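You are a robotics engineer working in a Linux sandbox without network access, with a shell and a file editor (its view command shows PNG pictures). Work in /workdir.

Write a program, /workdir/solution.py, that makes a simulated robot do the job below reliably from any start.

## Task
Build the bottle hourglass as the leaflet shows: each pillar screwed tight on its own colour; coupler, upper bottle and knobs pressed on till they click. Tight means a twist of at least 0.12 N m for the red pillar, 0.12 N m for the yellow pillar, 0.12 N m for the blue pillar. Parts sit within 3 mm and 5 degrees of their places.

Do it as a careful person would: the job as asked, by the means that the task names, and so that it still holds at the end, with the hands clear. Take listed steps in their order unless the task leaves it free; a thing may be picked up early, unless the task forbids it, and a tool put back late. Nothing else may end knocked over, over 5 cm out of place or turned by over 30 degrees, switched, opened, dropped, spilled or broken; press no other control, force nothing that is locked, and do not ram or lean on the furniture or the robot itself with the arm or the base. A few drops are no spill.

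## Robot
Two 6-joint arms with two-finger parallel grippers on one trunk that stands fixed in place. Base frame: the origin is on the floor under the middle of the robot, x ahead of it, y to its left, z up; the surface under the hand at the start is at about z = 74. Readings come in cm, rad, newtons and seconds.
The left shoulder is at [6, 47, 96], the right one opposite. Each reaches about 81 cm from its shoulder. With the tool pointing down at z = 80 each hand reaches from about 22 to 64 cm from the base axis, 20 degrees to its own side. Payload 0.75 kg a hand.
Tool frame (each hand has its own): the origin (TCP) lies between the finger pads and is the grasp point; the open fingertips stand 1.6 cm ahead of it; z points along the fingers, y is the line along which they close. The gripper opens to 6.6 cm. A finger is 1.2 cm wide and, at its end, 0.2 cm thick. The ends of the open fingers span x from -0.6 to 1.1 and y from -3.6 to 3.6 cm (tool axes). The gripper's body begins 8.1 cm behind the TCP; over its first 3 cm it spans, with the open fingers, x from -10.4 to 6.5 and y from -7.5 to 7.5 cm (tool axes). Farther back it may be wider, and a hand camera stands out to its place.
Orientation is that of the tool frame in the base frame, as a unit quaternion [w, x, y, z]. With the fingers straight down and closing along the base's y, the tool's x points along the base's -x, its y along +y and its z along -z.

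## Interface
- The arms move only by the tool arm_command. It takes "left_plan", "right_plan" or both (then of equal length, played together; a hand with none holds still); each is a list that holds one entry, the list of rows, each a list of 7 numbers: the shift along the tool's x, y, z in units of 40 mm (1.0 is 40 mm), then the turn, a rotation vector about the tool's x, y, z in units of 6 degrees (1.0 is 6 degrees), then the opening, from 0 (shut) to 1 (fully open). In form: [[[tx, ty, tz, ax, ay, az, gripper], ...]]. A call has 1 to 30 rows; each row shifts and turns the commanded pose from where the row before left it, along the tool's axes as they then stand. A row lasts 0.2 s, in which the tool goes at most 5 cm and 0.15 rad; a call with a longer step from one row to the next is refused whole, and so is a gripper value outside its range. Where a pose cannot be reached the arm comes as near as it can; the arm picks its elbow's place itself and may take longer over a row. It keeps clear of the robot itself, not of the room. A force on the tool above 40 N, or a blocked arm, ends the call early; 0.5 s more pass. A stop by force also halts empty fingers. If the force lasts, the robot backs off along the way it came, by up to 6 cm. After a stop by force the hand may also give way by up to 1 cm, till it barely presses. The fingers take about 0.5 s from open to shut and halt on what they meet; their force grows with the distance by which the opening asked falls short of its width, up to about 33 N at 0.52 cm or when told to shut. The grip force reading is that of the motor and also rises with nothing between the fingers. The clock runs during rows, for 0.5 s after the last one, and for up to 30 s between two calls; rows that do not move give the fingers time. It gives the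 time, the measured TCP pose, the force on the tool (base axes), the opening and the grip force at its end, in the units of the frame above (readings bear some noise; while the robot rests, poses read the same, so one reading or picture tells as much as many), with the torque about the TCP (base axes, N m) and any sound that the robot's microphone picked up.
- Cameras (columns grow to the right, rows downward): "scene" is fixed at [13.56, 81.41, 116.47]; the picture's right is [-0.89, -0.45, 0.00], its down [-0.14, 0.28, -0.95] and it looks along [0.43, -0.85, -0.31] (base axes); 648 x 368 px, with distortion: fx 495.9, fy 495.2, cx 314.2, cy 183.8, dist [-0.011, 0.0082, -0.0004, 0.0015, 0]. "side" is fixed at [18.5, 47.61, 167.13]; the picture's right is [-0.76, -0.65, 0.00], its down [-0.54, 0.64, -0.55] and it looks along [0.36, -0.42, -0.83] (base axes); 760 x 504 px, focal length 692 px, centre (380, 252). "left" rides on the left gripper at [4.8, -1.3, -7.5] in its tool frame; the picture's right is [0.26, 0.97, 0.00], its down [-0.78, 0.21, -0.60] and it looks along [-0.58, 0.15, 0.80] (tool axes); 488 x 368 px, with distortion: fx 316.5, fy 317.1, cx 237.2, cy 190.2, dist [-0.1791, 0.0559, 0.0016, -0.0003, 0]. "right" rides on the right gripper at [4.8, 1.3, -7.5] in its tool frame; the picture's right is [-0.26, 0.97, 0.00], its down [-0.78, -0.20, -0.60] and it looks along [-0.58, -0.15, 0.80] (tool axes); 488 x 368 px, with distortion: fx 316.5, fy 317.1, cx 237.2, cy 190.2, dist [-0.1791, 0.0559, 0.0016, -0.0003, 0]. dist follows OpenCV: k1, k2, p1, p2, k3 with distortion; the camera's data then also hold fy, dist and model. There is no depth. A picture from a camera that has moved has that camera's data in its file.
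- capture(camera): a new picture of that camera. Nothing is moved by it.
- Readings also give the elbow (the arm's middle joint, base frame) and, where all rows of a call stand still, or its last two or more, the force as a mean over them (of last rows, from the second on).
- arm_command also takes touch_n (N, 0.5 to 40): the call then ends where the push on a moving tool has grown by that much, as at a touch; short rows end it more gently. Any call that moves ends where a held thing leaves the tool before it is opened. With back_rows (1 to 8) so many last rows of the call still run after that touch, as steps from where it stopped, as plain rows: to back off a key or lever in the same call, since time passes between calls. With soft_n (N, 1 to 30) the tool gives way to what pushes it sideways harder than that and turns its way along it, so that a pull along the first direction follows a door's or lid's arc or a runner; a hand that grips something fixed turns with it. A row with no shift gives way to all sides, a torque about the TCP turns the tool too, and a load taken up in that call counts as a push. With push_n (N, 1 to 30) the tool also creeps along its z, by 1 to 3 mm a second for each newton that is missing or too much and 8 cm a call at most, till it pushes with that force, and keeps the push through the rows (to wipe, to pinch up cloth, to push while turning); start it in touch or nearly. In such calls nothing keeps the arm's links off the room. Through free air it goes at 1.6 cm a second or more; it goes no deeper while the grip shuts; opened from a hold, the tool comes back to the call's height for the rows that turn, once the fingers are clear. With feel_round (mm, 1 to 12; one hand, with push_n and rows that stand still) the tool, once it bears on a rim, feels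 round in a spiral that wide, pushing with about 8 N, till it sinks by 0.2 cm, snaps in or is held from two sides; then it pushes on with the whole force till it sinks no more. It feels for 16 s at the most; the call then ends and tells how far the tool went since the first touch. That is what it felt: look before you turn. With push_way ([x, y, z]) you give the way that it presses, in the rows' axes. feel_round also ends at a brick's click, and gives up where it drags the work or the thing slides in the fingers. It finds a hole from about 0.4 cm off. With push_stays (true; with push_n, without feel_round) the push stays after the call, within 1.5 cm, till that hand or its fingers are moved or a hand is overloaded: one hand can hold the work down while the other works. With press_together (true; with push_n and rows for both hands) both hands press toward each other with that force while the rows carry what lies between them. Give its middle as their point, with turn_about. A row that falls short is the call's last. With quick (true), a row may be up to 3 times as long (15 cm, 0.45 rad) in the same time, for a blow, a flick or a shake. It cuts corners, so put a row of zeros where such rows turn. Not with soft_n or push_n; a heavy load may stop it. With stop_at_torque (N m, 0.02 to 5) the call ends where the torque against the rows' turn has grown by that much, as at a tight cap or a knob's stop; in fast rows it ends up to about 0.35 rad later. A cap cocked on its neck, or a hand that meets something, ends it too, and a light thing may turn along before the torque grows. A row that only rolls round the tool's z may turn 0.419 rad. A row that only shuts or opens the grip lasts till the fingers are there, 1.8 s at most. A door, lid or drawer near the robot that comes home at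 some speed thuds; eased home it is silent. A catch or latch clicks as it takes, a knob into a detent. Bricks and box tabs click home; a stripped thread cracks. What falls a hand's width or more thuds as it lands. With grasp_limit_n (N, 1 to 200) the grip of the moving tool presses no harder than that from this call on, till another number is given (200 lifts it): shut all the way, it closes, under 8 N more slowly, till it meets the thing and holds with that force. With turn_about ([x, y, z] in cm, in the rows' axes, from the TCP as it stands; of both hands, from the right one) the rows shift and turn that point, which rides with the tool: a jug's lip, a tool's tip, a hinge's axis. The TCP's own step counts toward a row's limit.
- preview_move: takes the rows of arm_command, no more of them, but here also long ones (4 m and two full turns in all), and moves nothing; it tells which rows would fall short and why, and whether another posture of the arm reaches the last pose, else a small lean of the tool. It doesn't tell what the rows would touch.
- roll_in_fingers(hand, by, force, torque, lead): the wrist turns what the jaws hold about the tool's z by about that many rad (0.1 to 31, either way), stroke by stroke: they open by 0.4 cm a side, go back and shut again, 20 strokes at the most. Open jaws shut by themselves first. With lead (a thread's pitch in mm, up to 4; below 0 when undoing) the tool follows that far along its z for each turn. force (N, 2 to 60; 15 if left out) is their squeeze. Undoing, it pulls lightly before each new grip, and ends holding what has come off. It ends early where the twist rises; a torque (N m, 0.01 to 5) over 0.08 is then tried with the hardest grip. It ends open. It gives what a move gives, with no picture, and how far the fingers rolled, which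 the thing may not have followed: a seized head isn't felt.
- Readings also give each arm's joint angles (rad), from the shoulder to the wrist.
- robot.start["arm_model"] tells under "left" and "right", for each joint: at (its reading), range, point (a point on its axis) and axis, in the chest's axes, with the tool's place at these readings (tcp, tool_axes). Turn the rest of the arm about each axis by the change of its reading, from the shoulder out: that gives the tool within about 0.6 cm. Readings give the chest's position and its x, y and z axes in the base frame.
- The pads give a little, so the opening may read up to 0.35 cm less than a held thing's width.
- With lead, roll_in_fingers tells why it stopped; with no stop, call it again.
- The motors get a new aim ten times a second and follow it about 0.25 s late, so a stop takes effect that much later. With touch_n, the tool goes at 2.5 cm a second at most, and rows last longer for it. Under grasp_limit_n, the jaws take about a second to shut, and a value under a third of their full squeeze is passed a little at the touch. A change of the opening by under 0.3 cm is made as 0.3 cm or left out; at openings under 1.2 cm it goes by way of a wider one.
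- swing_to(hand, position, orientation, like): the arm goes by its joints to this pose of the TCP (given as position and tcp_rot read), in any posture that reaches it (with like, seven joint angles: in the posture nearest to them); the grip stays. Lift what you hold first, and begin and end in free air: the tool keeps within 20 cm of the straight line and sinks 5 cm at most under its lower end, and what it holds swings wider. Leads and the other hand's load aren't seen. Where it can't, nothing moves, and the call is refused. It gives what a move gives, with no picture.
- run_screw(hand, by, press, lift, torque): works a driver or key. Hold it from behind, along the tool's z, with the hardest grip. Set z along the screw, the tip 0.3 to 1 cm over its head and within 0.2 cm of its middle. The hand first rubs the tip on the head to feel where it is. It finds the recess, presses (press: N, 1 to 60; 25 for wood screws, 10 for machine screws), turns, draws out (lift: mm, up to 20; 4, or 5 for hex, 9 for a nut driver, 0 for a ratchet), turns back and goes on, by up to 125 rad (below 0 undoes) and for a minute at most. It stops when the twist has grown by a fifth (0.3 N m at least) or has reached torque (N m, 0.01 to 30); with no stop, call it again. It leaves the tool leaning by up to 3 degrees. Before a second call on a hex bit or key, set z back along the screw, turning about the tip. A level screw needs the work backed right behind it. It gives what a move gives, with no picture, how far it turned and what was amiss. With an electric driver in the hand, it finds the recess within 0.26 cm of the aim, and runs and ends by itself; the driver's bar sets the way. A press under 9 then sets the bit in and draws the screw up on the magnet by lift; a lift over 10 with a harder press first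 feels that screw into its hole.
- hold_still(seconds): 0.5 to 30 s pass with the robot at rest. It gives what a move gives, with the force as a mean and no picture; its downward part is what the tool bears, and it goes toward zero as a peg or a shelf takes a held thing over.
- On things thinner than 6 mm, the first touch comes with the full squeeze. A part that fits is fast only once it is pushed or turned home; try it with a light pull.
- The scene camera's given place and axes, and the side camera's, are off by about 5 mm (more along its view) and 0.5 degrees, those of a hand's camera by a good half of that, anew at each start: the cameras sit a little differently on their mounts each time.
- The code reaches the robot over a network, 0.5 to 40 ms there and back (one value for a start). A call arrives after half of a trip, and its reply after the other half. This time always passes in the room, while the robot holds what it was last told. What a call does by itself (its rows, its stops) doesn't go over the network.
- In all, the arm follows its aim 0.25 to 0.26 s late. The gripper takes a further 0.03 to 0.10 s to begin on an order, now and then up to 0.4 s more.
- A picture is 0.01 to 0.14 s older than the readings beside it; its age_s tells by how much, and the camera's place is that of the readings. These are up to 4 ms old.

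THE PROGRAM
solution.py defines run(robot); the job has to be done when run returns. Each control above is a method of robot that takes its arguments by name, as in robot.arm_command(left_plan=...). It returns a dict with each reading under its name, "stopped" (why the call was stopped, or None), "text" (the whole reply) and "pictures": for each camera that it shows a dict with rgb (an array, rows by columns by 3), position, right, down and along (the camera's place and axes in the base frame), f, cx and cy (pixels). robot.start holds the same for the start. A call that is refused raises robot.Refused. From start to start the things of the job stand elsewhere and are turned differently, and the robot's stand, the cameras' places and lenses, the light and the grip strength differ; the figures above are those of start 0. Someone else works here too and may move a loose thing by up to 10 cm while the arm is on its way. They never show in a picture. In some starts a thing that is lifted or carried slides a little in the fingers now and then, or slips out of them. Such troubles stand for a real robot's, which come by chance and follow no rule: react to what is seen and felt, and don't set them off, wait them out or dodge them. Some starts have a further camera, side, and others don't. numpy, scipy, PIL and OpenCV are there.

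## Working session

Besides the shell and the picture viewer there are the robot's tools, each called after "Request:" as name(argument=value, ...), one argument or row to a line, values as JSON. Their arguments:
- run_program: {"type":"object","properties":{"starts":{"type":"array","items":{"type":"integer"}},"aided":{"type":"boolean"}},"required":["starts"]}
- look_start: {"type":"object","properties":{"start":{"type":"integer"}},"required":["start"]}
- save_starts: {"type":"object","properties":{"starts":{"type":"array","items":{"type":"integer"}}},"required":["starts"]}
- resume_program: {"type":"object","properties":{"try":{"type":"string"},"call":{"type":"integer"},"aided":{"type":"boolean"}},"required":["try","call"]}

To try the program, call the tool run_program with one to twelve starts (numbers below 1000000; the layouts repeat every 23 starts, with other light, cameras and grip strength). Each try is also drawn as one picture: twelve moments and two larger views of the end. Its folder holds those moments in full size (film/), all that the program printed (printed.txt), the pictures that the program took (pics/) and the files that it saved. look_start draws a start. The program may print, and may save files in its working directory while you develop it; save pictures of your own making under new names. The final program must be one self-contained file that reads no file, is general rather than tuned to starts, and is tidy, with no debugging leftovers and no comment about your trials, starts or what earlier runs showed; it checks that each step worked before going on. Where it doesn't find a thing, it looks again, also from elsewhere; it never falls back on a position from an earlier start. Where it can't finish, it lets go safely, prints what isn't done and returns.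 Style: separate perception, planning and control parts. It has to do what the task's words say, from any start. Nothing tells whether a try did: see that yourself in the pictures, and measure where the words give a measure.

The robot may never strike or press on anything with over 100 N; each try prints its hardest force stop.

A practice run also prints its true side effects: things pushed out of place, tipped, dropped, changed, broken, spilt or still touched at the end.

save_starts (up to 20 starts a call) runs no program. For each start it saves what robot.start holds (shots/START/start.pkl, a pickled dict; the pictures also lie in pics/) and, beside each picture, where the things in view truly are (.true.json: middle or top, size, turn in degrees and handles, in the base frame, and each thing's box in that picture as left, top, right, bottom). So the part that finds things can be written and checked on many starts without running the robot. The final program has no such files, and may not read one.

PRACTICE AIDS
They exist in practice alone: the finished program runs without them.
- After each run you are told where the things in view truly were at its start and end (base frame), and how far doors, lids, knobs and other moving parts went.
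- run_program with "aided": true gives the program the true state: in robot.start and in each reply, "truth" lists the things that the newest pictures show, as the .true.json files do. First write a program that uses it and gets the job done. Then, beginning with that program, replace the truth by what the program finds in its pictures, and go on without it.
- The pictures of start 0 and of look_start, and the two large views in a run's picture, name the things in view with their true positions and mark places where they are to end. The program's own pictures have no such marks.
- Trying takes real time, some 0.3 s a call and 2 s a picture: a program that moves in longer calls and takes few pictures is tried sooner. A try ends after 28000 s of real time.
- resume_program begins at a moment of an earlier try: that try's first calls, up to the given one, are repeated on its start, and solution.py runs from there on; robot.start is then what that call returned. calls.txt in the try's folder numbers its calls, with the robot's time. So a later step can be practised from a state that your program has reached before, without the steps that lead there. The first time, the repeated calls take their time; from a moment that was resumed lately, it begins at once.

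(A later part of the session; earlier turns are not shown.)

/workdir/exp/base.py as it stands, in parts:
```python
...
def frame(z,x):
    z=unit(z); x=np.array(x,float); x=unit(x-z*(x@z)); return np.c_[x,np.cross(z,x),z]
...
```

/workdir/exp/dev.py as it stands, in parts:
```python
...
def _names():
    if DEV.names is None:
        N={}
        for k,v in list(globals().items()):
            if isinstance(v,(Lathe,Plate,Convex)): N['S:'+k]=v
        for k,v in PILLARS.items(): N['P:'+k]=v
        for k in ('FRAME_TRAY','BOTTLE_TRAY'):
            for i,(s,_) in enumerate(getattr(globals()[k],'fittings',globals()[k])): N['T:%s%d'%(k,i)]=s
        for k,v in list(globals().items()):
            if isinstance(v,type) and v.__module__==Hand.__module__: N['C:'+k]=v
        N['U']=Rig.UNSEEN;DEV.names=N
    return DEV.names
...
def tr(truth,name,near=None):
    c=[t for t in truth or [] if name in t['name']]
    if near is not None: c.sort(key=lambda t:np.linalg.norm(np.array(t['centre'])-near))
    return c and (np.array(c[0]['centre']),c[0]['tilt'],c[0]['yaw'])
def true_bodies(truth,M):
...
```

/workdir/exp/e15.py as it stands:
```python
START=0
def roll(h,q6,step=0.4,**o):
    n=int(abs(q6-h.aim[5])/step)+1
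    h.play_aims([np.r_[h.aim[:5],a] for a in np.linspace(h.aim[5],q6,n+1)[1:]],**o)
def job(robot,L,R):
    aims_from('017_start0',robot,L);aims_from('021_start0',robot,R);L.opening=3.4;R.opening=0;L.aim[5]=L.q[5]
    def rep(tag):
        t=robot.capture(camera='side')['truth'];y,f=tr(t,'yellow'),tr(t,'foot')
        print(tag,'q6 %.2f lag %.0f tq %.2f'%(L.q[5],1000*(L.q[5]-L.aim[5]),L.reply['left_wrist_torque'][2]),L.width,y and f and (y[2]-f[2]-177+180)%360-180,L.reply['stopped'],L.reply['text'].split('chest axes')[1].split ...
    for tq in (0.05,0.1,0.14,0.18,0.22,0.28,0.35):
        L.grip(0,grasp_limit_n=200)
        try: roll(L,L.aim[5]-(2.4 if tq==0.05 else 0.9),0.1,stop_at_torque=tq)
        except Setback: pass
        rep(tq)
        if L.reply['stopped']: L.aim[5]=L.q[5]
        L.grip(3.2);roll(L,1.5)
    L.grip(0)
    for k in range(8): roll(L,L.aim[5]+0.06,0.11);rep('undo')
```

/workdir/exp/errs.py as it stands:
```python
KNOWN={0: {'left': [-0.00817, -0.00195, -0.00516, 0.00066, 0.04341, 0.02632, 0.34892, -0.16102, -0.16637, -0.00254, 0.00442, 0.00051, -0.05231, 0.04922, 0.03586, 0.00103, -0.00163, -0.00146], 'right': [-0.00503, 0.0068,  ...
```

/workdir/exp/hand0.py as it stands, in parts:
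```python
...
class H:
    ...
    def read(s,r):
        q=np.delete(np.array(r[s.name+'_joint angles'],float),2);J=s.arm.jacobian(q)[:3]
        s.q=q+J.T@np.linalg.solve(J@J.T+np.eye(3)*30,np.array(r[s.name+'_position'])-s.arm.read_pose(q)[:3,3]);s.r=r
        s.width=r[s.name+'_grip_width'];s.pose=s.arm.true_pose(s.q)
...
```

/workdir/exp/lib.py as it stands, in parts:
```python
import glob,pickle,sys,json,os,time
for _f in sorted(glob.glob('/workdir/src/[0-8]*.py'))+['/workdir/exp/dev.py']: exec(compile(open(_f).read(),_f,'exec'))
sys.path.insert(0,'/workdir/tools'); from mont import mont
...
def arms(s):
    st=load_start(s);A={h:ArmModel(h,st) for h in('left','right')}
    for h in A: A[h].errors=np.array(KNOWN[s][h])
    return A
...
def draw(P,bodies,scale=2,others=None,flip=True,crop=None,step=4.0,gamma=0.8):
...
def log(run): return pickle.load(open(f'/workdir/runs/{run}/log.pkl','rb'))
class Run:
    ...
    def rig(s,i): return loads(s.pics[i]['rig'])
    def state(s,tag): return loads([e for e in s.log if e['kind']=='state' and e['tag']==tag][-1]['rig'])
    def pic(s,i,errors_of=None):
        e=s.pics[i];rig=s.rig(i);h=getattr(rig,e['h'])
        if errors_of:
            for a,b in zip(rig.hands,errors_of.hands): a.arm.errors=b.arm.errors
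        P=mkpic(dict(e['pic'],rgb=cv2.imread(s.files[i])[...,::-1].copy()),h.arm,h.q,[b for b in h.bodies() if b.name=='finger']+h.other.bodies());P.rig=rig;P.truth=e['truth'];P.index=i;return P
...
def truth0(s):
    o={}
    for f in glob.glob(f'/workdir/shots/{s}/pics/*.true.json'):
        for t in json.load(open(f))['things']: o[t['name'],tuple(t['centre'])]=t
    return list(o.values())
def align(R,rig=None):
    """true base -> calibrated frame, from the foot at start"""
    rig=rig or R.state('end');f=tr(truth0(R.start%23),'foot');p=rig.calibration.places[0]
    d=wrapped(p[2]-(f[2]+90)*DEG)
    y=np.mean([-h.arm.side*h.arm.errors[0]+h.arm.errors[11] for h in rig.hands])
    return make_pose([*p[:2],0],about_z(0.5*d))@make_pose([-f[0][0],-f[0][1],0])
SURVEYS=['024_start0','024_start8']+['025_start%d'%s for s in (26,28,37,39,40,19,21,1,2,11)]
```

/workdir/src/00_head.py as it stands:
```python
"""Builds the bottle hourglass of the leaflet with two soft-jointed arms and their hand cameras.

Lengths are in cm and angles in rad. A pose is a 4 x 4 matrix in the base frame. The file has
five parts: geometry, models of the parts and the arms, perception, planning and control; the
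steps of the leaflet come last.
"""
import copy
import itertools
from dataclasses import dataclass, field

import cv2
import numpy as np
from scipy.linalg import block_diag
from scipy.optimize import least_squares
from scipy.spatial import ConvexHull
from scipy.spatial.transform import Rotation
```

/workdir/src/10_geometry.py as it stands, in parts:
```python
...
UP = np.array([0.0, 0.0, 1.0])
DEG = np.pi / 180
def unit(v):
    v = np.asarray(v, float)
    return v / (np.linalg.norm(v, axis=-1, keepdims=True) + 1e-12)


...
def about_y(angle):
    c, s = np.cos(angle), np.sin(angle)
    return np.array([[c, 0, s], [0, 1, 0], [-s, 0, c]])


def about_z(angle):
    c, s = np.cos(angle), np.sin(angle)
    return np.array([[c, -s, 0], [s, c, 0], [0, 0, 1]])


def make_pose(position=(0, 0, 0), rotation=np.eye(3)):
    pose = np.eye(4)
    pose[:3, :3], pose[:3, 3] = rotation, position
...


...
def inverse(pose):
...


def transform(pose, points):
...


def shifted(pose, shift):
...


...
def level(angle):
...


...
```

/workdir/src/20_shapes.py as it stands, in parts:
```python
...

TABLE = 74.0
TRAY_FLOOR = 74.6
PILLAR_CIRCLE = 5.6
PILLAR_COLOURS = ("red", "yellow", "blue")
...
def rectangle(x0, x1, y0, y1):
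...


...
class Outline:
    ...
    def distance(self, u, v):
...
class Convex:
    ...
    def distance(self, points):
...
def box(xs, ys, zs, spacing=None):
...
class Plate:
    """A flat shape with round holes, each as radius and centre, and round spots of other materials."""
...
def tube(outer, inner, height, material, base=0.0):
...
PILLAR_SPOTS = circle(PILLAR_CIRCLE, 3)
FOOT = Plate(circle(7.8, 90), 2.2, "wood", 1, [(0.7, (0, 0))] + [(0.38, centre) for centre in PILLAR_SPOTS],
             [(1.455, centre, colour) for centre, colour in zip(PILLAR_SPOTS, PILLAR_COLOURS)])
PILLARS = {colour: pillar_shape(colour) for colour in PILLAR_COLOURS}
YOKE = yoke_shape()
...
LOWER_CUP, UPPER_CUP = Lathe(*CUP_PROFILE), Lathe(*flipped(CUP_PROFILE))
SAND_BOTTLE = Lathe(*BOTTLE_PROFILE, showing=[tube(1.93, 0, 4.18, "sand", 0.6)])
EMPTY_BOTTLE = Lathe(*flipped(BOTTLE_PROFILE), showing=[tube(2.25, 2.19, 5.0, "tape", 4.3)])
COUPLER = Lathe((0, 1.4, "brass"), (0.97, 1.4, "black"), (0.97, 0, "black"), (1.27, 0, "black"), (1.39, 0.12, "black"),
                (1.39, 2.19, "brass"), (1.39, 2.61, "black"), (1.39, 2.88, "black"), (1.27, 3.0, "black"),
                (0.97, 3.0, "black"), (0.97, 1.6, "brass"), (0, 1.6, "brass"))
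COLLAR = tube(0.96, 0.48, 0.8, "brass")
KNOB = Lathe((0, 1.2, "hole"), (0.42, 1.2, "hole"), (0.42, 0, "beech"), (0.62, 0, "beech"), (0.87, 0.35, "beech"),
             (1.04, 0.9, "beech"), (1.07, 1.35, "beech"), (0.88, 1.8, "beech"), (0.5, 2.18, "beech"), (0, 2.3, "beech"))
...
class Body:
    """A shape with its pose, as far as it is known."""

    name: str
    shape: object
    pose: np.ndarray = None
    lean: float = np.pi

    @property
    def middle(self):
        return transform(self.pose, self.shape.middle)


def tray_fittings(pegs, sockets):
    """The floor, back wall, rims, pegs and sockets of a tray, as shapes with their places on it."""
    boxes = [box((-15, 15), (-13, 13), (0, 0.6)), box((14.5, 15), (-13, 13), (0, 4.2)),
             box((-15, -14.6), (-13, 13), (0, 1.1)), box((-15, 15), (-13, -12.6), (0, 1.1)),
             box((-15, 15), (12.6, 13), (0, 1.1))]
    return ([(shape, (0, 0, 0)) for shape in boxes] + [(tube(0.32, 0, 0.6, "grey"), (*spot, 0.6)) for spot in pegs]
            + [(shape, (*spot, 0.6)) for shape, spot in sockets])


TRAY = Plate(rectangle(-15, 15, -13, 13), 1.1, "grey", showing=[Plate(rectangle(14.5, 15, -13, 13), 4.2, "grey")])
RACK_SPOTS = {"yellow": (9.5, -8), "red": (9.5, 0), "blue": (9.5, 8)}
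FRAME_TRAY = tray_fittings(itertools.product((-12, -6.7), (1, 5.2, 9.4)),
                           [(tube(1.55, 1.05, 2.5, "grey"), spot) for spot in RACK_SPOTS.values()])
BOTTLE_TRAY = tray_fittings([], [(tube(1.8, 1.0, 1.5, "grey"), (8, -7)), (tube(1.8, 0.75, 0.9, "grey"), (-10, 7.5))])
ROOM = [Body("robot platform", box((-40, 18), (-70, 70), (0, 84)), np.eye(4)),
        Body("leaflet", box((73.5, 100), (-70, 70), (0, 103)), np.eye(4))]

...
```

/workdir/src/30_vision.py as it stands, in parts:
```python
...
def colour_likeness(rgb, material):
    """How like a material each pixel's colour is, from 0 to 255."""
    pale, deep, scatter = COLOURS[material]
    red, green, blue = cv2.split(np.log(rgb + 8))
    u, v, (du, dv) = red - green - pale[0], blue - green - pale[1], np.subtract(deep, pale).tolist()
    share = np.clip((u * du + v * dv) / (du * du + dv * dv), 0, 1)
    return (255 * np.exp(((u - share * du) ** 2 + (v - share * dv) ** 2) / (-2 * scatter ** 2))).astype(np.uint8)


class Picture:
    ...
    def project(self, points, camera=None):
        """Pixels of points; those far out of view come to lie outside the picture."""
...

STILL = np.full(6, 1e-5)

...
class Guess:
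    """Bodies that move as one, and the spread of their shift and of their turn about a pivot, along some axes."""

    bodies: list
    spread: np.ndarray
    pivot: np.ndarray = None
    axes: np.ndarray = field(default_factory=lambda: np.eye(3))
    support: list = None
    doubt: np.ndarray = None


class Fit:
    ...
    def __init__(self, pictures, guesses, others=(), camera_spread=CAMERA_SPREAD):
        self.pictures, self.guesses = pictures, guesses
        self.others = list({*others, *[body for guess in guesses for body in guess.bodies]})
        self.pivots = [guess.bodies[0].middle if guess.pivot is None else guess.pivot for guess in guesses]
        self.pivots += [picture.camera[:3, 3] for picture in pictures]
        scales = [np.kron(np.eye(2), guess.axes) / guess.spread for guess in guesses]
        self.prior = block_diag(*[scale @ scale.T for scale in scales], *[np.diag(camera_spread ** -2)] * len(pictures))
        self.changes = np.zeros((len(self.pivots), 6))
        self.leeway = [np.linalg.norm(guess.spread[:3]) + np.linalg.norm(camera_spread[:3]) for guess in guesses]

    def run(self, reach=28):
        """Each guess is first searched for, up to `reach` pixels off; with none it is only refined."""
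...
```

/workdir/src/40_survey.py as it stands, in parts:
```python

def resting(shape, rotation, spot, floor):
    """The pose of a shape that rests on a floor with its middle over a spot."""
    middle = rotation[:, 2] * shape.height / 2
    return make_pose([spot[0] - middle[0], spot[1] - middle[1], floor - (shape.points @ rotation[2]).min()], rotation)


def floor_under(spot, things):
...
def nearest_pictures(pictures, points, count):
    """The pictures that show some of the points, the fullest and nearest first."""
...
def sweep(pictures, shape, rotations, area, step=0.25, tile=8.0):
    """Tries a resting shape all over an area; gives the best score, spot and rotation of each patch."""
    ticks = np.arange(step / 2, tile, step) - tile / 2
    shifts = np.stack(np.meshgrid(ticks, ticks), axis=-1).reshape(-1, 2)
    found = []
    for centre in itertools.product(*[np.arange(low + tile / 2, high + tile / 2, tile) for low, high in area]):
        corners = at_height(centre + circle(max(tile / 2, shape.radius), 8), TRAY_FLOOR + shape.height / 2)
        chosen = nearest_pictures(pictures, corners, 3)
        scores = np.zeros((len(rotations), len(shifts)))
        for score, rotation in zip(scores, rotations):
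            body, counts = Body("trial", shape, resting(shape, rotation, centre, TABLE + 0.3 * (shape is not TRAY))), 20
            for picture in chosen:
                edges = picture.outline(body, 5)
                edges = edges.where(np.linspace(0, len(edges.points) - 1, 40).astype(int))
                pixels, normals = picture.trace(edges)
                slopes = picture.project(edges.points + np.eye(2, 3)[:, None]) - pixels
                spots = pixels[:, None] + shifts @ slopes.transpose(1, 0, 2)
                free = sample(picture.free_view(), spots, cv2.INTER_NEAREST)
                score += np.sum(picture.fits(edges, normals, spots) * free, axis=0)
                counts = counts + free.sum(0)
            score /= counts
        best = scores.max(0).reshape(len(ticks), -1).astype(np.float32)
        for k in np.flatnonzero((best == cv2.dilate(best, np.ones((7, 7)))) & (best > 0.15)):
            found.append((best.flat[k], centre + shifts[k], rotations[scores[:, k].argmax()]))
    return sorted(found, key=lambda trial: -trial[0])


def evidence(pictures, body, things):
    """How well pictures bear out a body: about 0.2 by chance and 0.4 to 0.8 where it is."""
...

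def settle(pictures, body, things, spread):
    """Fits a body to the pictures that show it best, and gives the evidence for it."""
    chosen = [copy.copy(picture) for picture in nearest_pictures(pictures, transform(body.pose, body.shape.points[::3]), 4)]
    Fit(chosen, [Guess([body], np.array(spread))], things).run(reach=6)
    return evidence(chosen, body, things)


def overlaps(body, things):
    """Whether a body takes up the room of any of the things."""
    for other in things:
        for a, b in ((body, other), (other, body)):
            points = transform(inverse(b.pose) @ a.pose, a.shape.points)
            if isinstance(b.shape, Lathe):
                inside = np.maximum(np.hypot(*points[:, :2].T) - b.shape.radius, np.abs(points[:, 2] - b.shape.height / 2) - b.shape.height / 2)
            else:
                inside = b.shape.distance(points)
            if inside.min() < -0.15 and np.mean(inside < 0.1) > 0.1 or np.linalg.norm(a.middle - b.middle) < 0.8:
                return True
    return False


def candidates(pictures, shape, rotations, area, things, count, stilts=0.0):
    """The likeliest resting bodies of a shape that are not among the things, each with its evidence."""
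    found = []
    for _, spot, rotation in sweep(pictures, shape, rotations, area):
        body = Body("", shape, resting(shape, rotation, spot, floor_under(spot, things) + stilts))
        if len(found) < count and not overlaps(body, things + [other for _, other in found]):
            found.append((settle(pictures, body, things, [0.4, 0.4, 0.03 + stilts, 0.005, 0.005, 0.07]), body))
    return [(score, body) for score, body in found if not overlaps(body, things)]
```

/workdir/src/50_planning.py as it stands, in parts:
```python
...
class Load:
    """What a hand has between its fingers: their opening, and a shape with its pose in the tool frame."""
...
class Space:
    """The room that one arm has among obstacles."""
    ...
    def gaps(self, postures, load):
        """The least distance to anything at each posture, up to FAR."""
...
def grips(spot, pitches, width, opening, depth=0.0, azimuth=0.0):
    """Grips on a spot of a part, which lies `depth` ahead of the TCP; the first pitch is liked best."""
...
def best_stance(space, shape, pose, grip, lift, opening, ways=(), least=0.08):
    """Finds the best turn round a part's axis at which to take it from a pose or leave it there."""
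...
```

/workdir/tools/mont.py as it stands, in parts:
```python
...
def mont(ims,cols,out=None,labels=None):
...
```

```bash
cd /workdir; cat > exp/c2.py <<'E'
exec(open('/workdir/exp/lib.py').read())
A=arms(0)
def struct(c,yaw):
    F=make_pose([*c,74],about_z(yaw*DEG));return F,[Body('foot',FOOT,F)]+[Body(n,PILLARS[n],F@make_pose([*s,1.4])) for n,s in zip(PILLAR_COLOURS,PILLAR_SPOTS)]
def show(tag,sp,shape,pose,G,lift,ways,op=None):
    o=[]
    for g in G:
        t=time.time();s=best_stance(sp,shape,pose,g,lift,op or g.opening,ways)
        o.append('   --   ' if s is None else '%5.2f/%.2f/%.1f'%(s.merit,sp.gaps([s.q],Load(op or g.opening))[0],s.q[4]))
    print(tag,*o,'%.2fs'%(time.time()-t))
for yaw in range(0,120,20):
    F,B=struct((33,3),yaw);ways=[F[:3,:3]@level((60+120*k)*DEG) for k in range(3)];B=B+ROOM;print('yaw',yaw)
    sp=Space(A['right'],B);cup=F@make_pose([0,0,1.35])
    show(' cup   ',sp,LOWER_CUP,cup,[g for y in(2.45,-2.45) for g in grips([0.15,y,2.55],(29,31,33),0.5,1.3,0.6)],1.3,ways)
    B.append(Body('cup',LOWER_CUP,cup));sp=Space(A['right'],B);bot=F@make_pose([0,0,2.65])
    show(' sand  ',sp,SAND_BOTTLE,bot,grips([0,0,8.1],(10,20,30,40,50),1.6,2.4,0.3),1.6,ways)
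    B.append(Body('b',SAND_BOTTLE,bot));sp=Space(A['right'],B);cp=F@make_pose([0,0,10.25])
    show(' coupl ',sp,COUPLER,cp,grips([0,0,2.0],(15,20,25,30,35,40),2.6,3.2,0.9),2.0,ways)
    B.append(Body('c',COUPLER,cp));sp=Space(A['right'],B);cp=F@make_pose([0,0,11.85])
    show(' empty ',sp,EMPTY_BOTTLE,cp,grips([0,0,8.0],(40,50,60,70,80),4.2,4.9,0.6),2.0,ways)
sp=Space(A['right'],ROOM+[Body('t',FRAME_TRAY[0][0],make_pose([50,-30,74]))])
for spot in ((50,-30),(64,-35),(40,-25)):
    show('pick coupler',sp,COUPLER,make_pose([*spot,74.6]),grips([0,0,2.0],(15,20,25,30,35,40),2.6,3.2,0.9),2.0,())
    show('pick cup',sp,LOWER_CUP,make_pose([*spot,74.6]),grips([0.15,2.45,2.55],(25,27,29,31,33),0.5,1.3,0.6),2.0,())
E
python exp/c2.py
```

```text
yaw 0
 cup     0.23/0.42/1.5  0.18/0.36/1.5  0.11/0.27/-0.7  0.71/0.84/-0.6  0.68/0.81/-0.6  0.64/0.78/-0.6 0.08s
 sand    0.68/0.84/-1.3  0.58/0.72/1.2  0.36/0.57/1.1  0.32/0.51/1.1    --    0.27s
 coupl   0.39/0.69/-0.7  0.39/0.56/-0.6  0.31/0.31/-0.4 -0.03/0.09/1.2    --       --    0.03s
 empty   0.70/1.03/0.3  0.94/1.04/0.5  0.97/1.04/0.8  0.97/1.29/1.1  0.90/1.03/1.4 0.05s
yaw 20
 cup       --       --     0.07/0.13/-0.4  0.70/0.84/1.0  0.68/0.81/1.0  0.65/0.78/0.9 0.08s
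 sand    0.18/1.05/-0.9  0.58/0.72/-0.9  0.33/0.57/0.8  0.30/0.51/0.8    --    0.21s
 coupl   0.32/0.69/-0.8  0.31/0.56/-0.6  0.22/0.31/-0.5 -0.06/0.09/0.9    --       --    0.03s
 empty   0.81/1.03/0.3  0.94/1.04/0.6  0.96/1.55/0.8  0.97/1.29/1.1  0.90/1.03/1.4 0.05s
yaw 40
 cup     0.64/0.70/-0.5  0.46/0.52/-0.4  0.28/0.34/-0.4  0.72/0.84/1.3  0.70/0.81/1.3  0.68/0.78/1.3 0.08s
 sand    0.12/1.05/-1.0  0.64/0.72/-0.7  0.37/0.57/-0.5  0.27/0.51/0.4    --    0.16s
 coupl   0.32/0.69/-0.8  0.25/0.57/-0.7  0.12/0.42/-0.6 -0.02/0.09/-0.5    --       --    0.03s
 empty   0.87/1.03/0.7  0.91/1.04/0.8  0.94/1.55/1.0  0.95/1.29/1.2  0.86/1.03/1.5 0.05s
yaw 60
 cup     0.56/0.70/-0.6  0.38/0.52/-0.6  0.19/0.34/-0.5    --       --     0.06/0.15/-0.5 0.10s
 sand    0.82/0.82/-0.9  0.72/0.72/-0.6  0.32/0.57/-0.3 -0.93/0.51/-0.0    --    0.09s
 coupl   0.39/0.69/-0.7  0.33/0.57/-0.6  0.21/0.42/-0.4 -0.21/0.09/-0.3    --       --    0.03s
 empty   0.88/1.03/1.1  0.90/1.04/1.1  0.93/1.55/1.2  0.92/1.29/1.4  0.68/1.03/1.6 0.04s
yaw 80
 cup     0.52/0.70/0.9  0.34/0.52/0.9  0.17/0.34/0.9  0.81/0.84/-0.5  0.77/0.81/-0.5  0.74/0.78/-0.4 0.09s
 sand    0.78/0.84/-0.9  0.64/0.72/-0.7  0.38/0.57/-0.4  0.27/0.51/0.4    --    0.09s
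 coupl   0.32/0.69/-0.8  0.25/0.57/-0.6  0.12/0.42/-0.5 -0.02/0.09/-0.4    --       --    0.03s
 empty   0.87/1.03/1.0  0.89/1.04/1.1  0.92/1.04/1.0  0.94/1.29/1.2  0.84/1.03/1.5 0.04s
yaw 100
 cup     0.55/0.70/1.2  0.38/0.52/1.2  0.20/0.34/1.2  0.79/0.84/-0.5  0.76/0.81/-0.4  0.72/0.78/-0.4 0.09s
 sand    0.72/0.84/-1.0  0.58/0.72/-0.9  0.33/0.57/0.8  0.30/0.51/0.7    --    0.26s
 coupl   0.32/0.69/-0.8  0.31/0.56/-0.7  0.22/0.31/-0.6 -0.06/0.09/0.8    --       --    0.03s
 empty   0.87/1.03/0.6  0.90/1.04/0.8  0.95/1.04/0.8  0.95/1.29/1.1  0.88/1.03/1.5 0.04s
pick coupler    --       --       --     0.65/0.65/-0.8  0.90/1.26/-0.6  0.90/1.25/-0.5 0.07s
pick cup    --     0.54/0.55/-0.8  0.86/0.88/-0.8  0.89/1.22/-0.7  0.93/1.57/-0.6 0.04s
pick coupler    --       --     0.26/0.39/1.2  0.76/0.88/1.2  0.81/1.26/1.3  0.82/1.25/1.3 0.11s
pick cup    --     0.54/0.55/-0.5  0.86/0.88/-0.4  0.89/1.22/-0.4  0.89/1.57/-0.4 0.03s
pick coupler    --       --     0.38/0.39/-1.1  0.90/1.25/-1.0  0.90/1.26/-0.8  0.90/1.25/-0.6 0.10s
pick cup    --     0.81/1.15/-1.0  0.85/1.48/-1.0  0.89/1.67/-0.9  0.93/1.66/-0.8 0.06s
```

```bash
cd /workdir; python - <<'E'
exec(open('/workdir/exp/lib.py').read())
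for s in range(40):
    T=truth0(s);f=tr(T,'foot');c=f[0]
    print(s,c[:2].round(1),round(f[2]),'dR %.1f dL %.1f'%(np.hypot(*(c[:2]-[6,-47])),np.hypot(*(c[:2]-[6,47]))),end=' | ' if s%3!=2 else '\n')
E
grep -n "def roll" -A25 exp/e15.py | head -50
```

```text
0 [48.5 -2. ] -175 dR 61.9 dL 64.9 | 1 [46.3 -2. ] -107 dR 60.4 dL 63.4 | 2 [47.1 -6.5] -82 dR 57.7 dL 67.5
3 [49.8 -1.3] 165 dR 63.3 dL 65.2 | 4 [48.4 -7.4] -88 dR 58.0 dL 69.0 | 5 [45.7 -2.1] 94 dR 59.9 dL 63.1
6 [56.6  0.8] 178 dR 69.6 dL 68.5 | 7 [ 46.  -11.3] -96 dR 53.6 dL 70.7 | 8 [53.  -6.9] 155 dR 61.8 dL 71.5
9 [42.4 -0.9] -165 dR 58.7 dL 60.2 | 10 [49.8 -1.6] 112 dR 63.1 dL 65.4 | 11 [46.8 -1.9] -64 dR 60.8 dL 63.7
12 [47.5 -0.1] -93 dR 62.6 dL 62.8 | 13 [49.4 -5.4] -82 dR 60.1 dL 68.0 | 14 [48.6 -2.7] -78 dR 61.5 dL 65.5
15 [48.3 -5.4] 3 dR 59.3 dL 67.3 | 16 [55.8 -0.8] 77 dR 67.9 dL 69.0 | 17 [49.   0.9] 92 dR 64.4 dL 63.0
18 [52.6 -2.6] 8 dR 64.4 dL 68.1 | 19 [46.7 -8.4] -101 dR 56.1 dL 68.7 | 20 [46.  -0.1] -90 dR 61.6 dL 61.8
21 [54.6  0.8] -3 dR 68.2 dL 67.1 | 22 [55.2 -3.6] -1 dR 65.6 dL 70.6 | 23 [48.5 -2. ] -175 dR 61.9 dL 64.9
24 [46.3 -2. ] -107 dR 60.4 dL 63.4 | 25 [47.1 -6.5] -82 dR 57.7 dL 67.5 | 26 [49.8 -1.3] 165 dR 63.3 dL 65.2
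27 [48.4 -7.4] -88 dR 58.0 dL 69.0 | 28 [45.7 -2.1] 94 dR 59.9 dL 63.1 | 29 [56.6  0.8] 178 dR 69.6 dL 68.5
30 [ 46.  -11.3] -96 dR 53.6 dL 70.7 | 31 [53.  -6.9] 155 dR 61.8 dL 71.5 | 32 [42.4 -0.9] -165 dR 58.7 dL 60.2
33 [49.8 -1.6] 112 dR 63.1 dL 65.4 | 34 [46.8 -1.9] -64 dR 60.8 dL 63.7 | 35 [47.5 -0.1] -93 dR 62.6 dL 62.8
36 [49.4 -5.4] -82 dR 60.1 dL 68.0 | 37 [48.6 -2.7] -78 dR 61.5 dL 65.5 | 38 [48.3 -5.4] 3 dR 59.3 dL 67.3
39 [55.8 -0.9] 76 dR 67.9 dL 69.1 | 2:def roll(h,q6,step=0.4,**o):
3-    n=int(abs(q6-h.aim[5])/step)+1
4-    h.play_aims([np.r_[h.aim[:5],a] for a in np.linspace(h.aim[5],q6,n+1)[1:]],**o)
5-def job(robot,L,R):
6-    aims_from('017_start0',robot,L);aims_from('021_start0',robot,R);L.opening=3.4;R.opening=0;L.aim[5]=L.q[5]
7-    def rep(tag):
8-        t=robot.capture(camera='side')['truth'];y,f=tr(t,'yellow'),tr(t,'foot')
9-        print(tag,'q6 %.2f lag %.0f tq %.2f'%(L.q[5],1000*(L.q[5]-L.aim[5]),L.reply['left_wrist_torque'][2]),L.width,y and f and (y[2]-f[2]-177+180)%360-180,L.reply['stopped'],L.reply['text'].split('chest axes')[1].split(']]')[1][:200])
10-    for tq in (0.05,0.1,0.14,0.18,0.22,0.28,0.35):
11-        L.grip(0,grasp_limit_n=200)
12-        try: roll(L,L.aim[5]-(2.4 if tq==0.05 else 0.9),0.1,stop_at_torque=tq)
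13-        except Setback: pass
14-        rep(tq)
15-        if L.reply['stopped']: L.aim[5]=L.q[5]
16-        L.grip(3.2);roll(L,1.5)
17-    L.grip(0)
18-    for k in range(8): roll(L,L.aim[5]+0.06,0.11);rep('undo')
```

```bash
cd /workdir; python - <<'E'
p='src/30_vision.py';s=open(p).read()
s=s.replace('''        self.prior = block_diag(*[scale @ scale.T for scale in scales], *[np.diag(camera_spread ** -2)] * len(pictures))
        self.changes = np.zeros((len(self.pivots), 6))
        self.leeway = [np.linalg.norm(guess.spread[:3]) + np.linalg.norm(camera_spread[:3]) for guess in guesses]
''','''        cameras = np.broadcast_to(camera_spread, (len(pictures), 6))
        self.prior = block_diag(*[scale @ scale.T for scale in scales], np.diag(cameras.ravel() ** -2))
        self.changes = np.zeros((len(self.pivots), 6))
        self.leeway = [np.linalg.norm(guess.spread[:3]) + 0.2 for guess in guesses]
''')
s=s.replace('''    support: list = None
    doubt: np.ndarray = None
''','''    support: np.ndarray = None
''')
s=s.replace("STILL = np.full(6, 1e-5)","STILL = np.full(6, 1e-4)")
open(p,'w').write(s)
p='src/20_shapes.py';s=open(p).read()
a=s.index('def tray_fittings');b=s.index('ROOM = ')
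s=s[:a]+'''def tray_fittings(pegs, sockets):
    """The floor, back wall, rims, pegs and sockets of a tray, as bodies placed in its frame."""
    walls = [box((14.5, 15), (-13, 13), (0, 4.2)), box((-15, -14.6), (-13, 13), (0, 1.1)),
             box((-15, 15), (-13, -12.6), (0, 1.1)), box((-15, 15), (12.6, 13), (0, 1.1))]
    stands = [(tube(0.32, 0, 0.6, "grey"), spot) for spot in pegs] + sockets
    return ([Body("tray floor", box((-15, 15), (-13, 13), (0, 0.6)), np.eye(4))]
            + [Body("tray wall", shape, np.eye(4)) for shape in walls]
            + [Body("stand", shape, make_pose([*spot, 0.6])) for shape, spot in stands])


TRAY = Plate(rectangle(-15, 15, -13, 13), 1.1, "grey", showing=[Plate(rectangle(14.5, 15, -13, 13), 4.2, "grey")])
TRAY_FITTINGS = {
    LEFT: tray_fittings(itertools.product((-12, -6.7), (1, 5.2, 9.4)),
                        [(tube(1.55, 1.05, 2.5, "grey"), (9.3, y)) for y in (-8, 0, 8)]),
    RIGHT: tray_fittings([], [(tube(1.8, 1.0, 1.5, "grey"), (8, -7)), (tube(1.8, 0.75, 0.9, "grey"), (-10, 7.5))])}
'''+s[b:]
s=s.replace("TABLE = 74.0\n","LEFT, RIGHT = 1, -1\nTABLE = 74.0\n")
s=s.replace("    lean: float = np.pi\n\n    @property","\n    @property")
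open(p,'w').write(s)
p='exp/dev.py';s=open(p).read()
s=s.replace('''        for k in ('FRAME_TRAY','BOTTLE_TRAY'):
            for i,(s,_) in enumerate(getattr(globals()[k],'fittings',globals()[k])): N['T:%s%d'%(k,i)]=s
''','''        for k,sd in (('FRAME_TRAY',1),('BOTTLE_TRAY',-1)):
            for i,b in enumerate(TRAY_FITTINGS[sd]): N['T:%s%d'%(k,i)]=b.shape
''')
open(p,'w').write(s)
p='src/40_survey.py';s=open(p).read()
a=s.index('def overlaps')
s=s[:a]+'''def overlaps(body, things):
    """Whether a body takes up the room of any of the things; it may stand in the stands."""
    for other in things:
        if other.name == "stand":
            continue
        for a, b in ((body, other), (other, body)):
            points = transform(inverse(b.pose) @ a.pose, a.shape.points)
            inside = b.shape.distance(points)
            if isinstance(b.shape, Lathe) and b.shape.height < 4:
                inside = np.maximum(np.hypot(*points[:, :2].T) - b.shape.radius,
                                    np.abs(points[:, 2] - b.shape.height / 2) - b.shape.height / 2)
            if inside.min() < -0.15 and np.mean(inside < 0.1) > 0.1 or np.linalg.norm(a.middle - b.middle) < 0.8:
                return True
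    return False


def standing_turns(shape):
    return [about_z(angle * DEG) for angle in range(0, 360 // shape.symmetry, 8)]


def lying_turns(shape):
    count = 12 if shape.height < 4 else 3 * int(shape.height) + 6
    return [about_z(k * 2 * np.pi / count) @ about_y(np.pi / 2) for k in range(count)] if isinstance(shape, Lathe) else []


def candidates(pictures, shape, rotations, area, things, count):
    """The likeliest resting bodies of a shape that are not among the things, each with its evidence."""
    found, stilts = [], 0.9 * (shape is YOKE)
    for _, spot, rotation in sweep(pictures, shape, rotations, area):
        body = Body("", shape, resting(shape, rotation, spot, floor_under(spot, things) + stilts))
        if len(found) < count and not overlaps(body, things + [other for _, other in found]):
            found.append((settle(pictures, body, things, [0.4, 0.4, 0.03 + stilts, 0.005, 0.005, 0.07]), body))
    return [(score, body) for score, body in found if not overlaps(body, things)]


def find_tray(pictures, side, things):
    """The fittings of the tray on one side, or none if the pictures do not show it."""
    turns = [about_z(angle * DEG) for angle in range(-21, 22, 3)]
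    best = SURE, None
    for _, spot, rotation in sweep(pictures, TRAY, turns, [(46, 62), sorted((8 * side, 40 * side))], 0.5)[:3]:
        tray = Body("tray", TRAY, resting(TRAY, rotation, spot, TABLE))
        score = [settle(pictures, tray, things, [0.5, 0.5, 0.03, 0.002, 0.002, 0.05]) for _ in range(2)][-1]
        best = max(best, (score, tray.pose), key=lambda trial: trial[0])
    return [] if best[1] is None else [Body(b.name, b.shape, best[1] @ b.pose) for b in TRAY_FITTINGS[side]]


def find_parts(pictures, parts, area, things):
    """Gives parts the poses that together explain the pictures best; those not found get None."""
    choices = []
    for shape in dict.fromkeys(part.shape for part in parts):
        alike = [part for part in parts if part.shape is shape]
        found = candidates(pictures, shape, standing_turns(shape), area, things, len(alike) + 2)
        if sum(score > SURE for score, _ in found) < len(alike) + (shape is COUPLER) * 9:
            found += candidates(pictures, shape, lying_turns(shape), area, things, len(alike) + 2)
        found = [(score - LIKELY, body) for score, body in found if score > LIKELY]
        choices.append((alike, list(itertools.combinations(found + [(0, None)] * len(alike), len(alike)))))
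    plans = [(0, [])]
    clash = functools.cache(lambda a, b: a is not None and b is not None and overlaps(a, [b]))
    for _, options in choices:
        plans = [(total + sum(score for score, _ in option), bodies + [body for _, body in option])
                 for total, bodies in plans for option in options]
        plans = [plan for plan in plans if not any(clash(*pair) for pair in itertools.combinations(plan[1], 2))]
        plans = sorted(plans, key=lambda plan: -plan[0])[:60]
    for part, body in zip([part for alike, _ in choices for part in alike], plans[0][1]):
        part.pose = None if body is None else body.pose


def examine(pictures, part, things):
    """Fits a loose part to close pictures, trying a small one every way up, and gives the evidence for it."""
    shape, floor = part.shape, floor_under(part.middle, things)
    others = [body for body in things if body is not part]
    poses = [part.pose]
    if shape in (KNOB, COUPLER):
        poses = [resting(shape, rotation, part.middle, floor) for rotation in (np.eye(3), about_y(np.pi), *lying_turns(shape))]
    trials = []
    for pose in poses:
        body = Body(part.name, shape, pose)
        settle(pictures, body, others, [0.3, 0.3, 0.15, 0.1, 0.1, 0.1], reach=16)
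        trials.append((settle(pictures, body, others, [0.2, 0.2, 0.1, 0.15, 0.15, 0.15], reach=2), body.pose))
    score, part.pose = max(trials, key=lambda trial: trial[0])
    return score
'''
s=s.replace('''def settle(pictures, body, things, spread):''','''def settle(pictures, body, things, spread, reach=6):''').replace("things).run(reach=6)","things).run(reach)")
s=s.replace('''

def resting(''','''

LIKELY, SURE = 0.38, 0.5


def resting(''',1)
s=s.replace('''    found = []
    for centre in''','''    found = []
    for centre in''').replace('''    ticks = np.arange(step / 2, tile, step) - tile / 2
''','''    if not rotations:
        return []
    ticks = np.arange(step / 2, tile, step) - tile / 2
''')
open(p,'w').write(s)
p='src/00_head.py';s=open(p).read();s=s.replace("import itertools","import functools\nimport itertools");open(p,'w').write(s)
E
cat > src/55_parts.py <<'E'


@dataclass(eq=False)
class Part(Body):
    """A part of the leaflet: its seat in the foot's frame, the side whose hand fits it, and how it does so.

    The part goes onto its base by `depth`, under a push of `force`.
    """

    seat: np.ndarray = None
    base: Body = None
    side: int = LEFT
    grips: list = None
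    depth: float = 0.0
    force: float = 4.0
    clicks: bool = False


def leaflet(foot):
    """The parts in the order in which they go on the foot."""
    parts = []

    def add(name, shape, height, base, side, holds, depth, spot=(0, 0), **push):
        parts.append(Part(name, shape, None, make_pose([*spot, height]), base, side, holds, depth, **push))
        return parts[-1]

    posts = list(zip(PILLAR_COLOURS, PILLAR_SPOTS))
    pillars = [add(f"{colour} pillar", PILLARS[colour], 1.75, foot, LEFT,
                   grips([0, 0, 10.3], (25, 15, 35, 45), 1.3, 3.4, 0.2), 0.45, spot) for colour, spot in posts]
    cup = add("lower cup", LOWER_CUP, 1.35, foot, RIGHT,
              [grip for y in (2.45, -2.45) for grip in grips([0.15, y, 2.5], (29, 27, 32), 0.4, 1.3, 0.6)], 0.85)
    sand = add("sand bottle", SAND_BOTTLE, 2.64, cup, RIGHT, grips([0, 0, 8.1], (20, 10, 30), 1.7, 2.6, 0.3), 1.0)
    coupler = add("coupler", COUPLER, 10.24, sand, RIGHT, grips([0, 0, 2.1], (27, 25, 30, 22), 2.6, 3.3, 0.9), 1.4,
                  force=26, clicks=True)
    empty = add("empty bottle", EMPTY_BOTTLE, 11.84, coupler, RIGHT,
                grips([0, 0, 7.9], (60, 50, 70, 40, 80), 4.2, 5.2, 0.6), 1.4, force=26, clicks=True)
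    lid = add("upper cup", UPPER_CUP, 19.84, empty, RIGHT, grips([0, 0, 1.95], (60, 50, 70, 40, 80), 1.2, 2.6, 1.15), 1.0)
    yoke = add("yoke", YOKE, 21.34, lid, LEFT,
               [grip for azimuth in (0, np.pi) for grip in grips([2.9, 0, 0.5], (65, 55, 75, 45, 85), 2.1, 3.6, 1.0, azimuth)], 2.8)
    collars = [add(f"collar on the {colour} pillar", COLLAR, 22.34, pillar, LEFT,
                   grips([0, 0, 0.55], (60, 50, 70, 40, 80), 1.8, 3.2, 1.15), 1.8, spot)
               for (colour, spot), pillar in zip(posts, pillars)]
    for (colour, spot), pillar in zip(posts, pillars):
        add(f"knob on the {colour} pillar", KNOB, 23.14, pillar, LEFT,
            grips([0, 0, 1.35], (55, 45, 65, 35, 75, 25, 15, 5), 2.0, 3.4, 0.7), 1.0, spot, force=26, clicks=True)
    return parts
E
cat > exp/c3.py <<'E'
exec(open('/workdir/exp/lib.py').read())
for n in [SURVEYS[int(a)] for a in sys.argv[1:]] or SURVEYS:
    R=Run(n);rig=R.state('end');M=align(R);B=true_bodies(truth0(R.start%23),M);parts=leaflet(rig.foot);things=[rig.foot];t=time.time();print(n,end=' ')
    for side,idx in ((1,(0,3,7,8,9,10)),(-1,(11,14,18,19,20,21))):
        Ps=[R.pic(i,rig) for i in idx];tray=find_tray(Ps,side,things);things+=tray
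        if not tray: print('NOTRAY',end=' ')
        mine=[p for p in parts if p.side==side]
        find_parts(Ps,mine,[(30,72),sorted((2*side,50*side))],things)
        for p in mine:
            if p.pose is None: print('MISSING',p.name,end='; ');continue
            d=min(np.linalg.norm(p.middle-x.middle) for x in B if x.shape is p.shape);things.append(p)
            if d>0.6: print('OFF',p.name,'%.1f'%d,p.middle.round(1),end='; ')
    print('%.0fs'%(time.time()-t))
E
python exp/c3.py
```

```text
024_start0 OFF coupler 18.6 [ 74.8 -18.9  75.4]; 22s
024_start8 OFF yellow pillar 0.7 [65.5 11.1 85.9]; OFF coupler 27.8 [ 64.4 -40.   76. ]; 23s
025_start26 24s
025_start28 28s
025_start37 23s
025_start39 OFF coupler 31.9 [ 62.6 -34.7  76. ]; 29s
025_start40 23s
025_start19 24s
025_start21 23s
025_start1 22s
025_start2 OFF yellow pillar 0.7 [65.2  9.5 86. ]; OFF blue pillar 0.7 [64.7 25.6 86. ]; 23s
025_start11 22s
```

```bash
cd /workdir; python - <<'E'
p='src/30_vision.py';s=open(p).read()
s=s.replace('''    return (255 * np.exp(((u - share * du) ** 2 + (v - share * dv) ** 2) / (-2 * scatter ** 2))).astype(np.uint8)
''','''    misfit = ((u - share * du) ** 2 + (v - share * dv) ** 2) / scatter ** 2
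    if material in DARKNESS:
        misfit += (np.maximum(green - np.median(green[::8, ::8]) + DARKNESS[material], 0) / 0.25) ** 2
    return (255 * np.exp(-misfit / 2)).astype(np.uint8)
''')
open(p,'w').write(s)
p='src/28_colours.py';s=open(p).read()
s=s.replace('DULL = ','# By how much, at least, the log of the brightness lies under that of the picture as a whole.\nDARKNESS = {"black": 0.45}\nDULL = ')
open(p,'w').write(s)
E
cat > exp/c4.py <<'E'
exec(open('/workdir/exp/lib.py').read())
ims=[];lab=[]
for n in SURVEYS:
    R=Run(n);rig=R.state('end');M=align(R);B=true_bodies(truth0(R.start%23),M);things=[rig.foot];t=time.time();print(n,end=' ')
    Ps=[R.pic(i,rig) for i in (11,14,18,19,20,21)];things+=find_tray(Ps,-1,things);c=[b for b in B if b.shape is COUPLER][0]
    for rots in (standing_turns(COUPLER),lying_turns(COUPLER)):
        f=sorted(candidates(Ps,COUPLER,rots,[(31,71),(-50,-2)],things,4),key=lambda x:-x[0])
        print(' '.join('%d%s'%(100*s,'*' if np.linalg.norm(b.middle-c.middle)<1 else '') for s,b in f),end=' | ')
    for P in nearest_pictures(Ps,c.middle[None],2):
        g=np.log(P.rgb[...,1]+8);u=P.project(c.middle+0.9*unit((P.camera[:3,3]-c.middle)*[1,1,0])*1.4-0.5*UP).astype(int)
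        print('%.2f'%(np.median(g)-g[min(u[1],367),min(u[0],487)]),end=' ');ims.append(draw(P,[],4,crop=(c.middle,3,150)));lab.append(str(R.start))
    print()
mont(ims,12,'v/a.png',lab)
E
python exp/c4.py
```

```text
024_start0 51* 42 | 44* 42 29 | 0.12 0.71 
024_start8 43 34* 33 | 51* 45 35 35 | 0.73 
025_start26 48* 37 29 | 48* 43 28 | 1.35 1.23 
025_start28 54* 43 34 26 | 50* 42 37 29 | 1.42 1.59 
025_start37 60* 39 28 | 51* 40 35 31 | 1.61 1.47 
025_start39 41 39* 30 28 | 55* 45 33 30 | 0.26 0.91 
025_start40 58* 42 30 28 | 46* 39 32 29 | 1.48 0.73 
025_start19 54* 42 36 31 | 50* 41 34 | 1.42 1.31 
025_start21 57* 37 32 28 | 53* 38 | 1.52 1.84 
025_start1 47* 36 32 31 | 50* 39 34 30 | 0.92 0.98 
025_start2 51* 40 34 33 | 51* 38 37 34 | 1.25 1.15 
025_start11 53* 43 32 31 | 51* 42 34 32 | 1.43 1.56 
```

View /workdir/v/a.png

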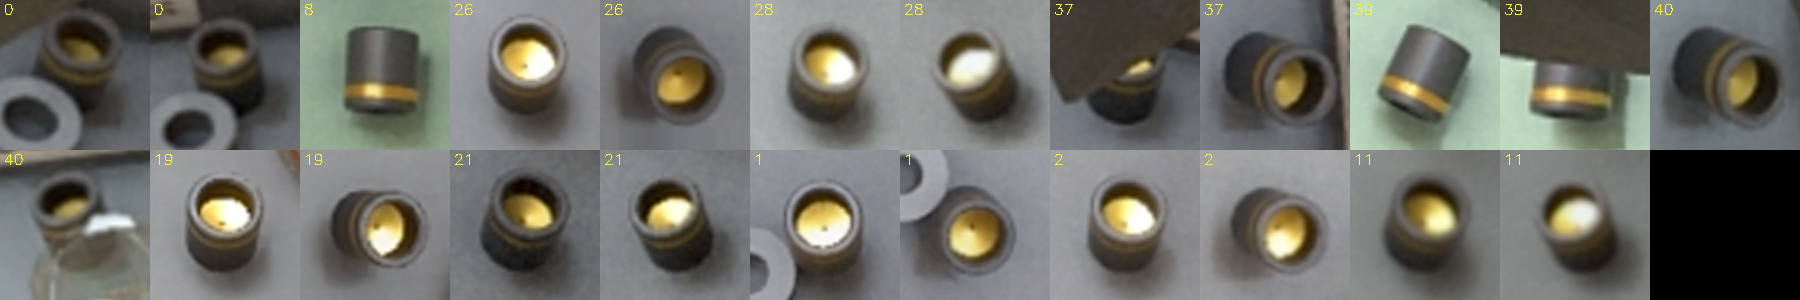

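```bash
cd /workdir; sed -i 's/DARKNESS = {"black": 0.45}/DARKNESS = {"black": 0.15}/' src/28_colours.py; cat exp/f2.py; cat > exp/c5.py <<'E'
exec(open('/workdir/exp/lib.py').read())
for n in ('026_start0','027_start8'):
    R=Run(n);print([e['text'] for e in R.log if e['kind']=='say'])
E
python exp/c5.py
```

```text
def run(robot):
    s=8 if robot.start['t']>40 else 0
    rig=restore(robot,'024_start%d'%s);B=true_bodies(truth0(s),alignment(rig,s));rig.unseen=[Body('low',box((18,100),(-80,80),(0,76)),np.eye(4))]
    rig.things=B+[Body('wall',box((67,72),(-45,38),(0,78.5)),np.eye(4))];done=set()
    for h in rig.hands:
        for b in B:
            if (b.middle[1]>3)!=(h is rig.left) or b.shape is FOOT or (b.shape,b.tilted) in done and not b.tilted: continue
            if s==8 and not b.tilted and b.shape not in(KNOB,EMPTY_BOTTLE,SAND_BOTTLE,LOWER_CUP): continue
            if 'pillar' in b.name and 'blue' not in b.name: continue
            done.add((b.shape,b.tilted))
            for t in ([b.middle] if 'pillar' not in b.name else [b.middle+7*UP,b.middle-5*UP]):
                for v in ((0,15,0),(25,30,0),(-25,50,0),(0,75,0)):
                    try: P=rig.view(h,t,11,*v)
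                    except Setback as e: print(e);continue
                    if P is not None: say(b.name,P.index,v)
        rig.park(h)
['brass collar 0 (25, 30, 0)', 'brass collar 1 (-25, 50, 0)', 'three-armed yoke 2 (0, 15, 0)', 'three-armed yoke 3 (25, 30, 0)', 'three-armed yoke 4 (-25, 50, 0)', 'three-armed yoke 5 (0, 75, 0)', 'ball knob 6 (0, 15, 0)', 'ball knob 7 (25, 30, 0)', 'ball knob 8 (-25, 50, 0)', 'blue pillar 9 (0, 15, 0)', 'blue pillar 10 (25, 30, 0)', 'blue pillar 11 (-25, 50, 0)', 'blue pillar 12 (0, 15, 0)', 'blue pillar 13 (25, 30, 0)', 'blue pillar 14 (-25, 50, 0)', 'cork cup 15 (0, 15, 0)', 'cork cup 16 (25, 30, 0)', 'cork cup 17 (-25, 50, 0)', 'cork cup 18 (0, 75, 0)', 'cork cup 19 (25, 30, 0)', 'cork cup 20 (-25, 50, 0)', 'cork cup 21 (0, 75, 0)', 'sand-filled mini bottle 22 (0, 15, 0)', 'sand-filled mini bottle 23 (25, 30, 0)', 'sand-filled mini bottle 24 (-25, 50, 0)', 'neck coupler 25 (0, 15, 0)', 'neck coupler 26 (25, 30, 0)', 'neck coupler 27 (-25, 50, 0)', 'empty mini bottle 28 (0, 15, 0)', 'empty mini bottle 29 (25, 30, 0)', 'empty mini bottle 30 (-25, 50, 0)']
['ball knob 0 (25, 30, 0)', 'ball knob 1 (-25, 50, 0)', 'ball knob 2 (25, 30, 0)', 'ball knob 3 (-25, 50, 0)', 'ball knob 4 (0, 15, 0)', 'ball knob 5 (25, 30, 0)', 'ball knob 6 (-25, 50, 0)', 'cork cup 7 (25, 30, 0)', 'cork cup 8 (-25, 50, 0)', 'cork cup 9 (0, 75, 0)', 'sand-filled mini bottle 10 (0, 15, 0)', 'sand-filled mini bottle 11 (25, 30, 0)', 'sand-filled mini bottle 12 (-25, 50, 0)', 'sand-filled mini bottle 13 (0, 75, 0)', 'neck coupler 14 (25, 30, 0)', 'neck coupler 15 (-25, 50, 0)', 'neck coupler 16 (0, 75, 0)', 'empty mini bottle 17 (0, 15, 0)', 'empty mini bottle 18 (25, 30, 0)', 'empty mini bottle 19 (-25, 50, 0)', 'empty mini bottle 20 (0, 75, 0)']
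```

```bash
cd /workdir; cat > exp/c5.py <<'E'
exec(open('/workdir/exp/lib.py').read())
ims=[];lab=[]
for n,groups in (('026_start0',((0,1),(3,4),(7,8),(10,11),(16,17),(19,20),(23,24),(26,27),(29,30))),('027_start8',((0,1),(2,3),(5,6),(7,8),(11,12),(14,15),(18,19)))):
    R=Run(n);names={int(e['text'].split(' (')[0].split()[-1]):' '.join(e['text'].split(' (')[0].split()[:-1]) for e in R.log if e['kind']=='say'}
    for g in groups:
        Ps=[R.pic(i) for i in g];rig=Ps[0].rig;c=Ps[0].camera
        b=max([b for b in rig.things if b.name==names[g[0]]],key=lambda b:sum(unit(b.middle-P.camera[:3,3])@P.camera[:3,2]/np.linalg.norm(b.middle-P.camera[:3,3])**0.1 for P in Ps))
        things=[x for x in rig.things if x.name!='wall']+([Body('tray floor',TRAY_FITTINGS[1][0].shape,make_pose([*b.middle[:2],74]))] if b.middle[2]-b.shape.height/2>74.4 else [])
        true=b.pose.copy();m=b.middle;b.pose=shifted(b.pose,[0.2,-0.2,0]);t=time.time();s=examine(Ps,b,things)
        print(b.name,'%.2f'%s,(b.middle-m).round(2),'axis',b.pose[:3,2].round(2),'true',true[:3,2].round(2),'err %.0f'%(np.arccos(min(1,b.pose[:3,2]@true[:3,2]))/DEG),'%.1fs'%(time.time()-t))
        if b.shape in(KNOB,COUPLER):
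            for P in Ps: ims.append(draw(P,[b],4,things,crop=(b.middle,2.2,200)));lab.append('%.2f'%s)
mont(ims,6,'v/a.png',lab)
E
python exp/c5.py
```

```text
brass collar 0.68 [-0.12  0.28 -0.1 ] axis [-0.05  0.01  1.  ] true [0. 0. 1.] err 3 0.1s
three-armed yoke 0.74 [-0.51  0.26 -0.33] axis [-0.   -0.01  1.  ] true [0. 0. 1.] err 0 0.2s
ball knob 0.71 [-0.15  0.22 -0.21] axis [-0.88  0.32  0.33] true [0. 0. 1.] err 70 1.9s
blue pillar 0.61 [-0.02  0.34  0.02] axis [-0. -0.  1.] true [0. 0. 1.] err 0 0.3s
cork cup 0.71 [ 0.45 -0.05 -0.27] axis [-0. -0.  1.] true [0. 0. 1.] err 0 0.2s
cork cup 0.73 [ 0.52 -0.03 -0.12] axis [-0.01  0.    1.  ] true [-0.  0.  1.] err 1 0.2s
sand-filled mini bottle 0.62 [ 0.29  0.16 -0.17] axis [-0.   -0.01  1.  ] true [0. 0. 1.] err 1 0.2s
neck coupler 0.60 [ 0.17 -0.05 -0.07] axis [-0.02 -0.01  1.  ] true [0. 0. 1.] err 1 2.3s
empty mini bottle 0.67 [ 0.21  0.08 -0.09] axis [0.   0.01 1.  ] true [0. 0. 1.] err 1 0.3s
ball knob 0.60 [-0.07  0.03  0.11] axis [-0.19 -0.97  0.17] true [-0.85 -0.5   0.16] err 48 1.8s
ball knob 0.67 [-0.21  0.06  0.21] axis [ 0.68 -0.71 -0.18] true [ 0.72  0.68 -0.16] err 88 1.8s
ball knob 0.70 [ 0.12  0.09 -0.09] axis [-0.69  0.59  0.42] true [0. 0. 1.] err 65 1.9s
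cork cup 0.77 [ 0.18 -0.21 -0.19] axis [0.05 0.01 1.  ] true [0. 0. 1.] err 3 0.2s
sand-filled mini bottle 0.64 [ 0.16 -0.16 -0.06] axis [0.   0.01 1.  ] true [0. 0. 1.] err 1 0.2s
neck coupler 0.48 [ 0.36 -0.23 -0.18] axis [-1.    0.06 -0.02] true [-0.07 -1.    0.  ] err 90 2.6s
empty mini bottle 0.61 [ 0.07 -0.12 -0.07] axis [0. 0. 1.] true [0. 0. 1.] err 0 0.3s
```

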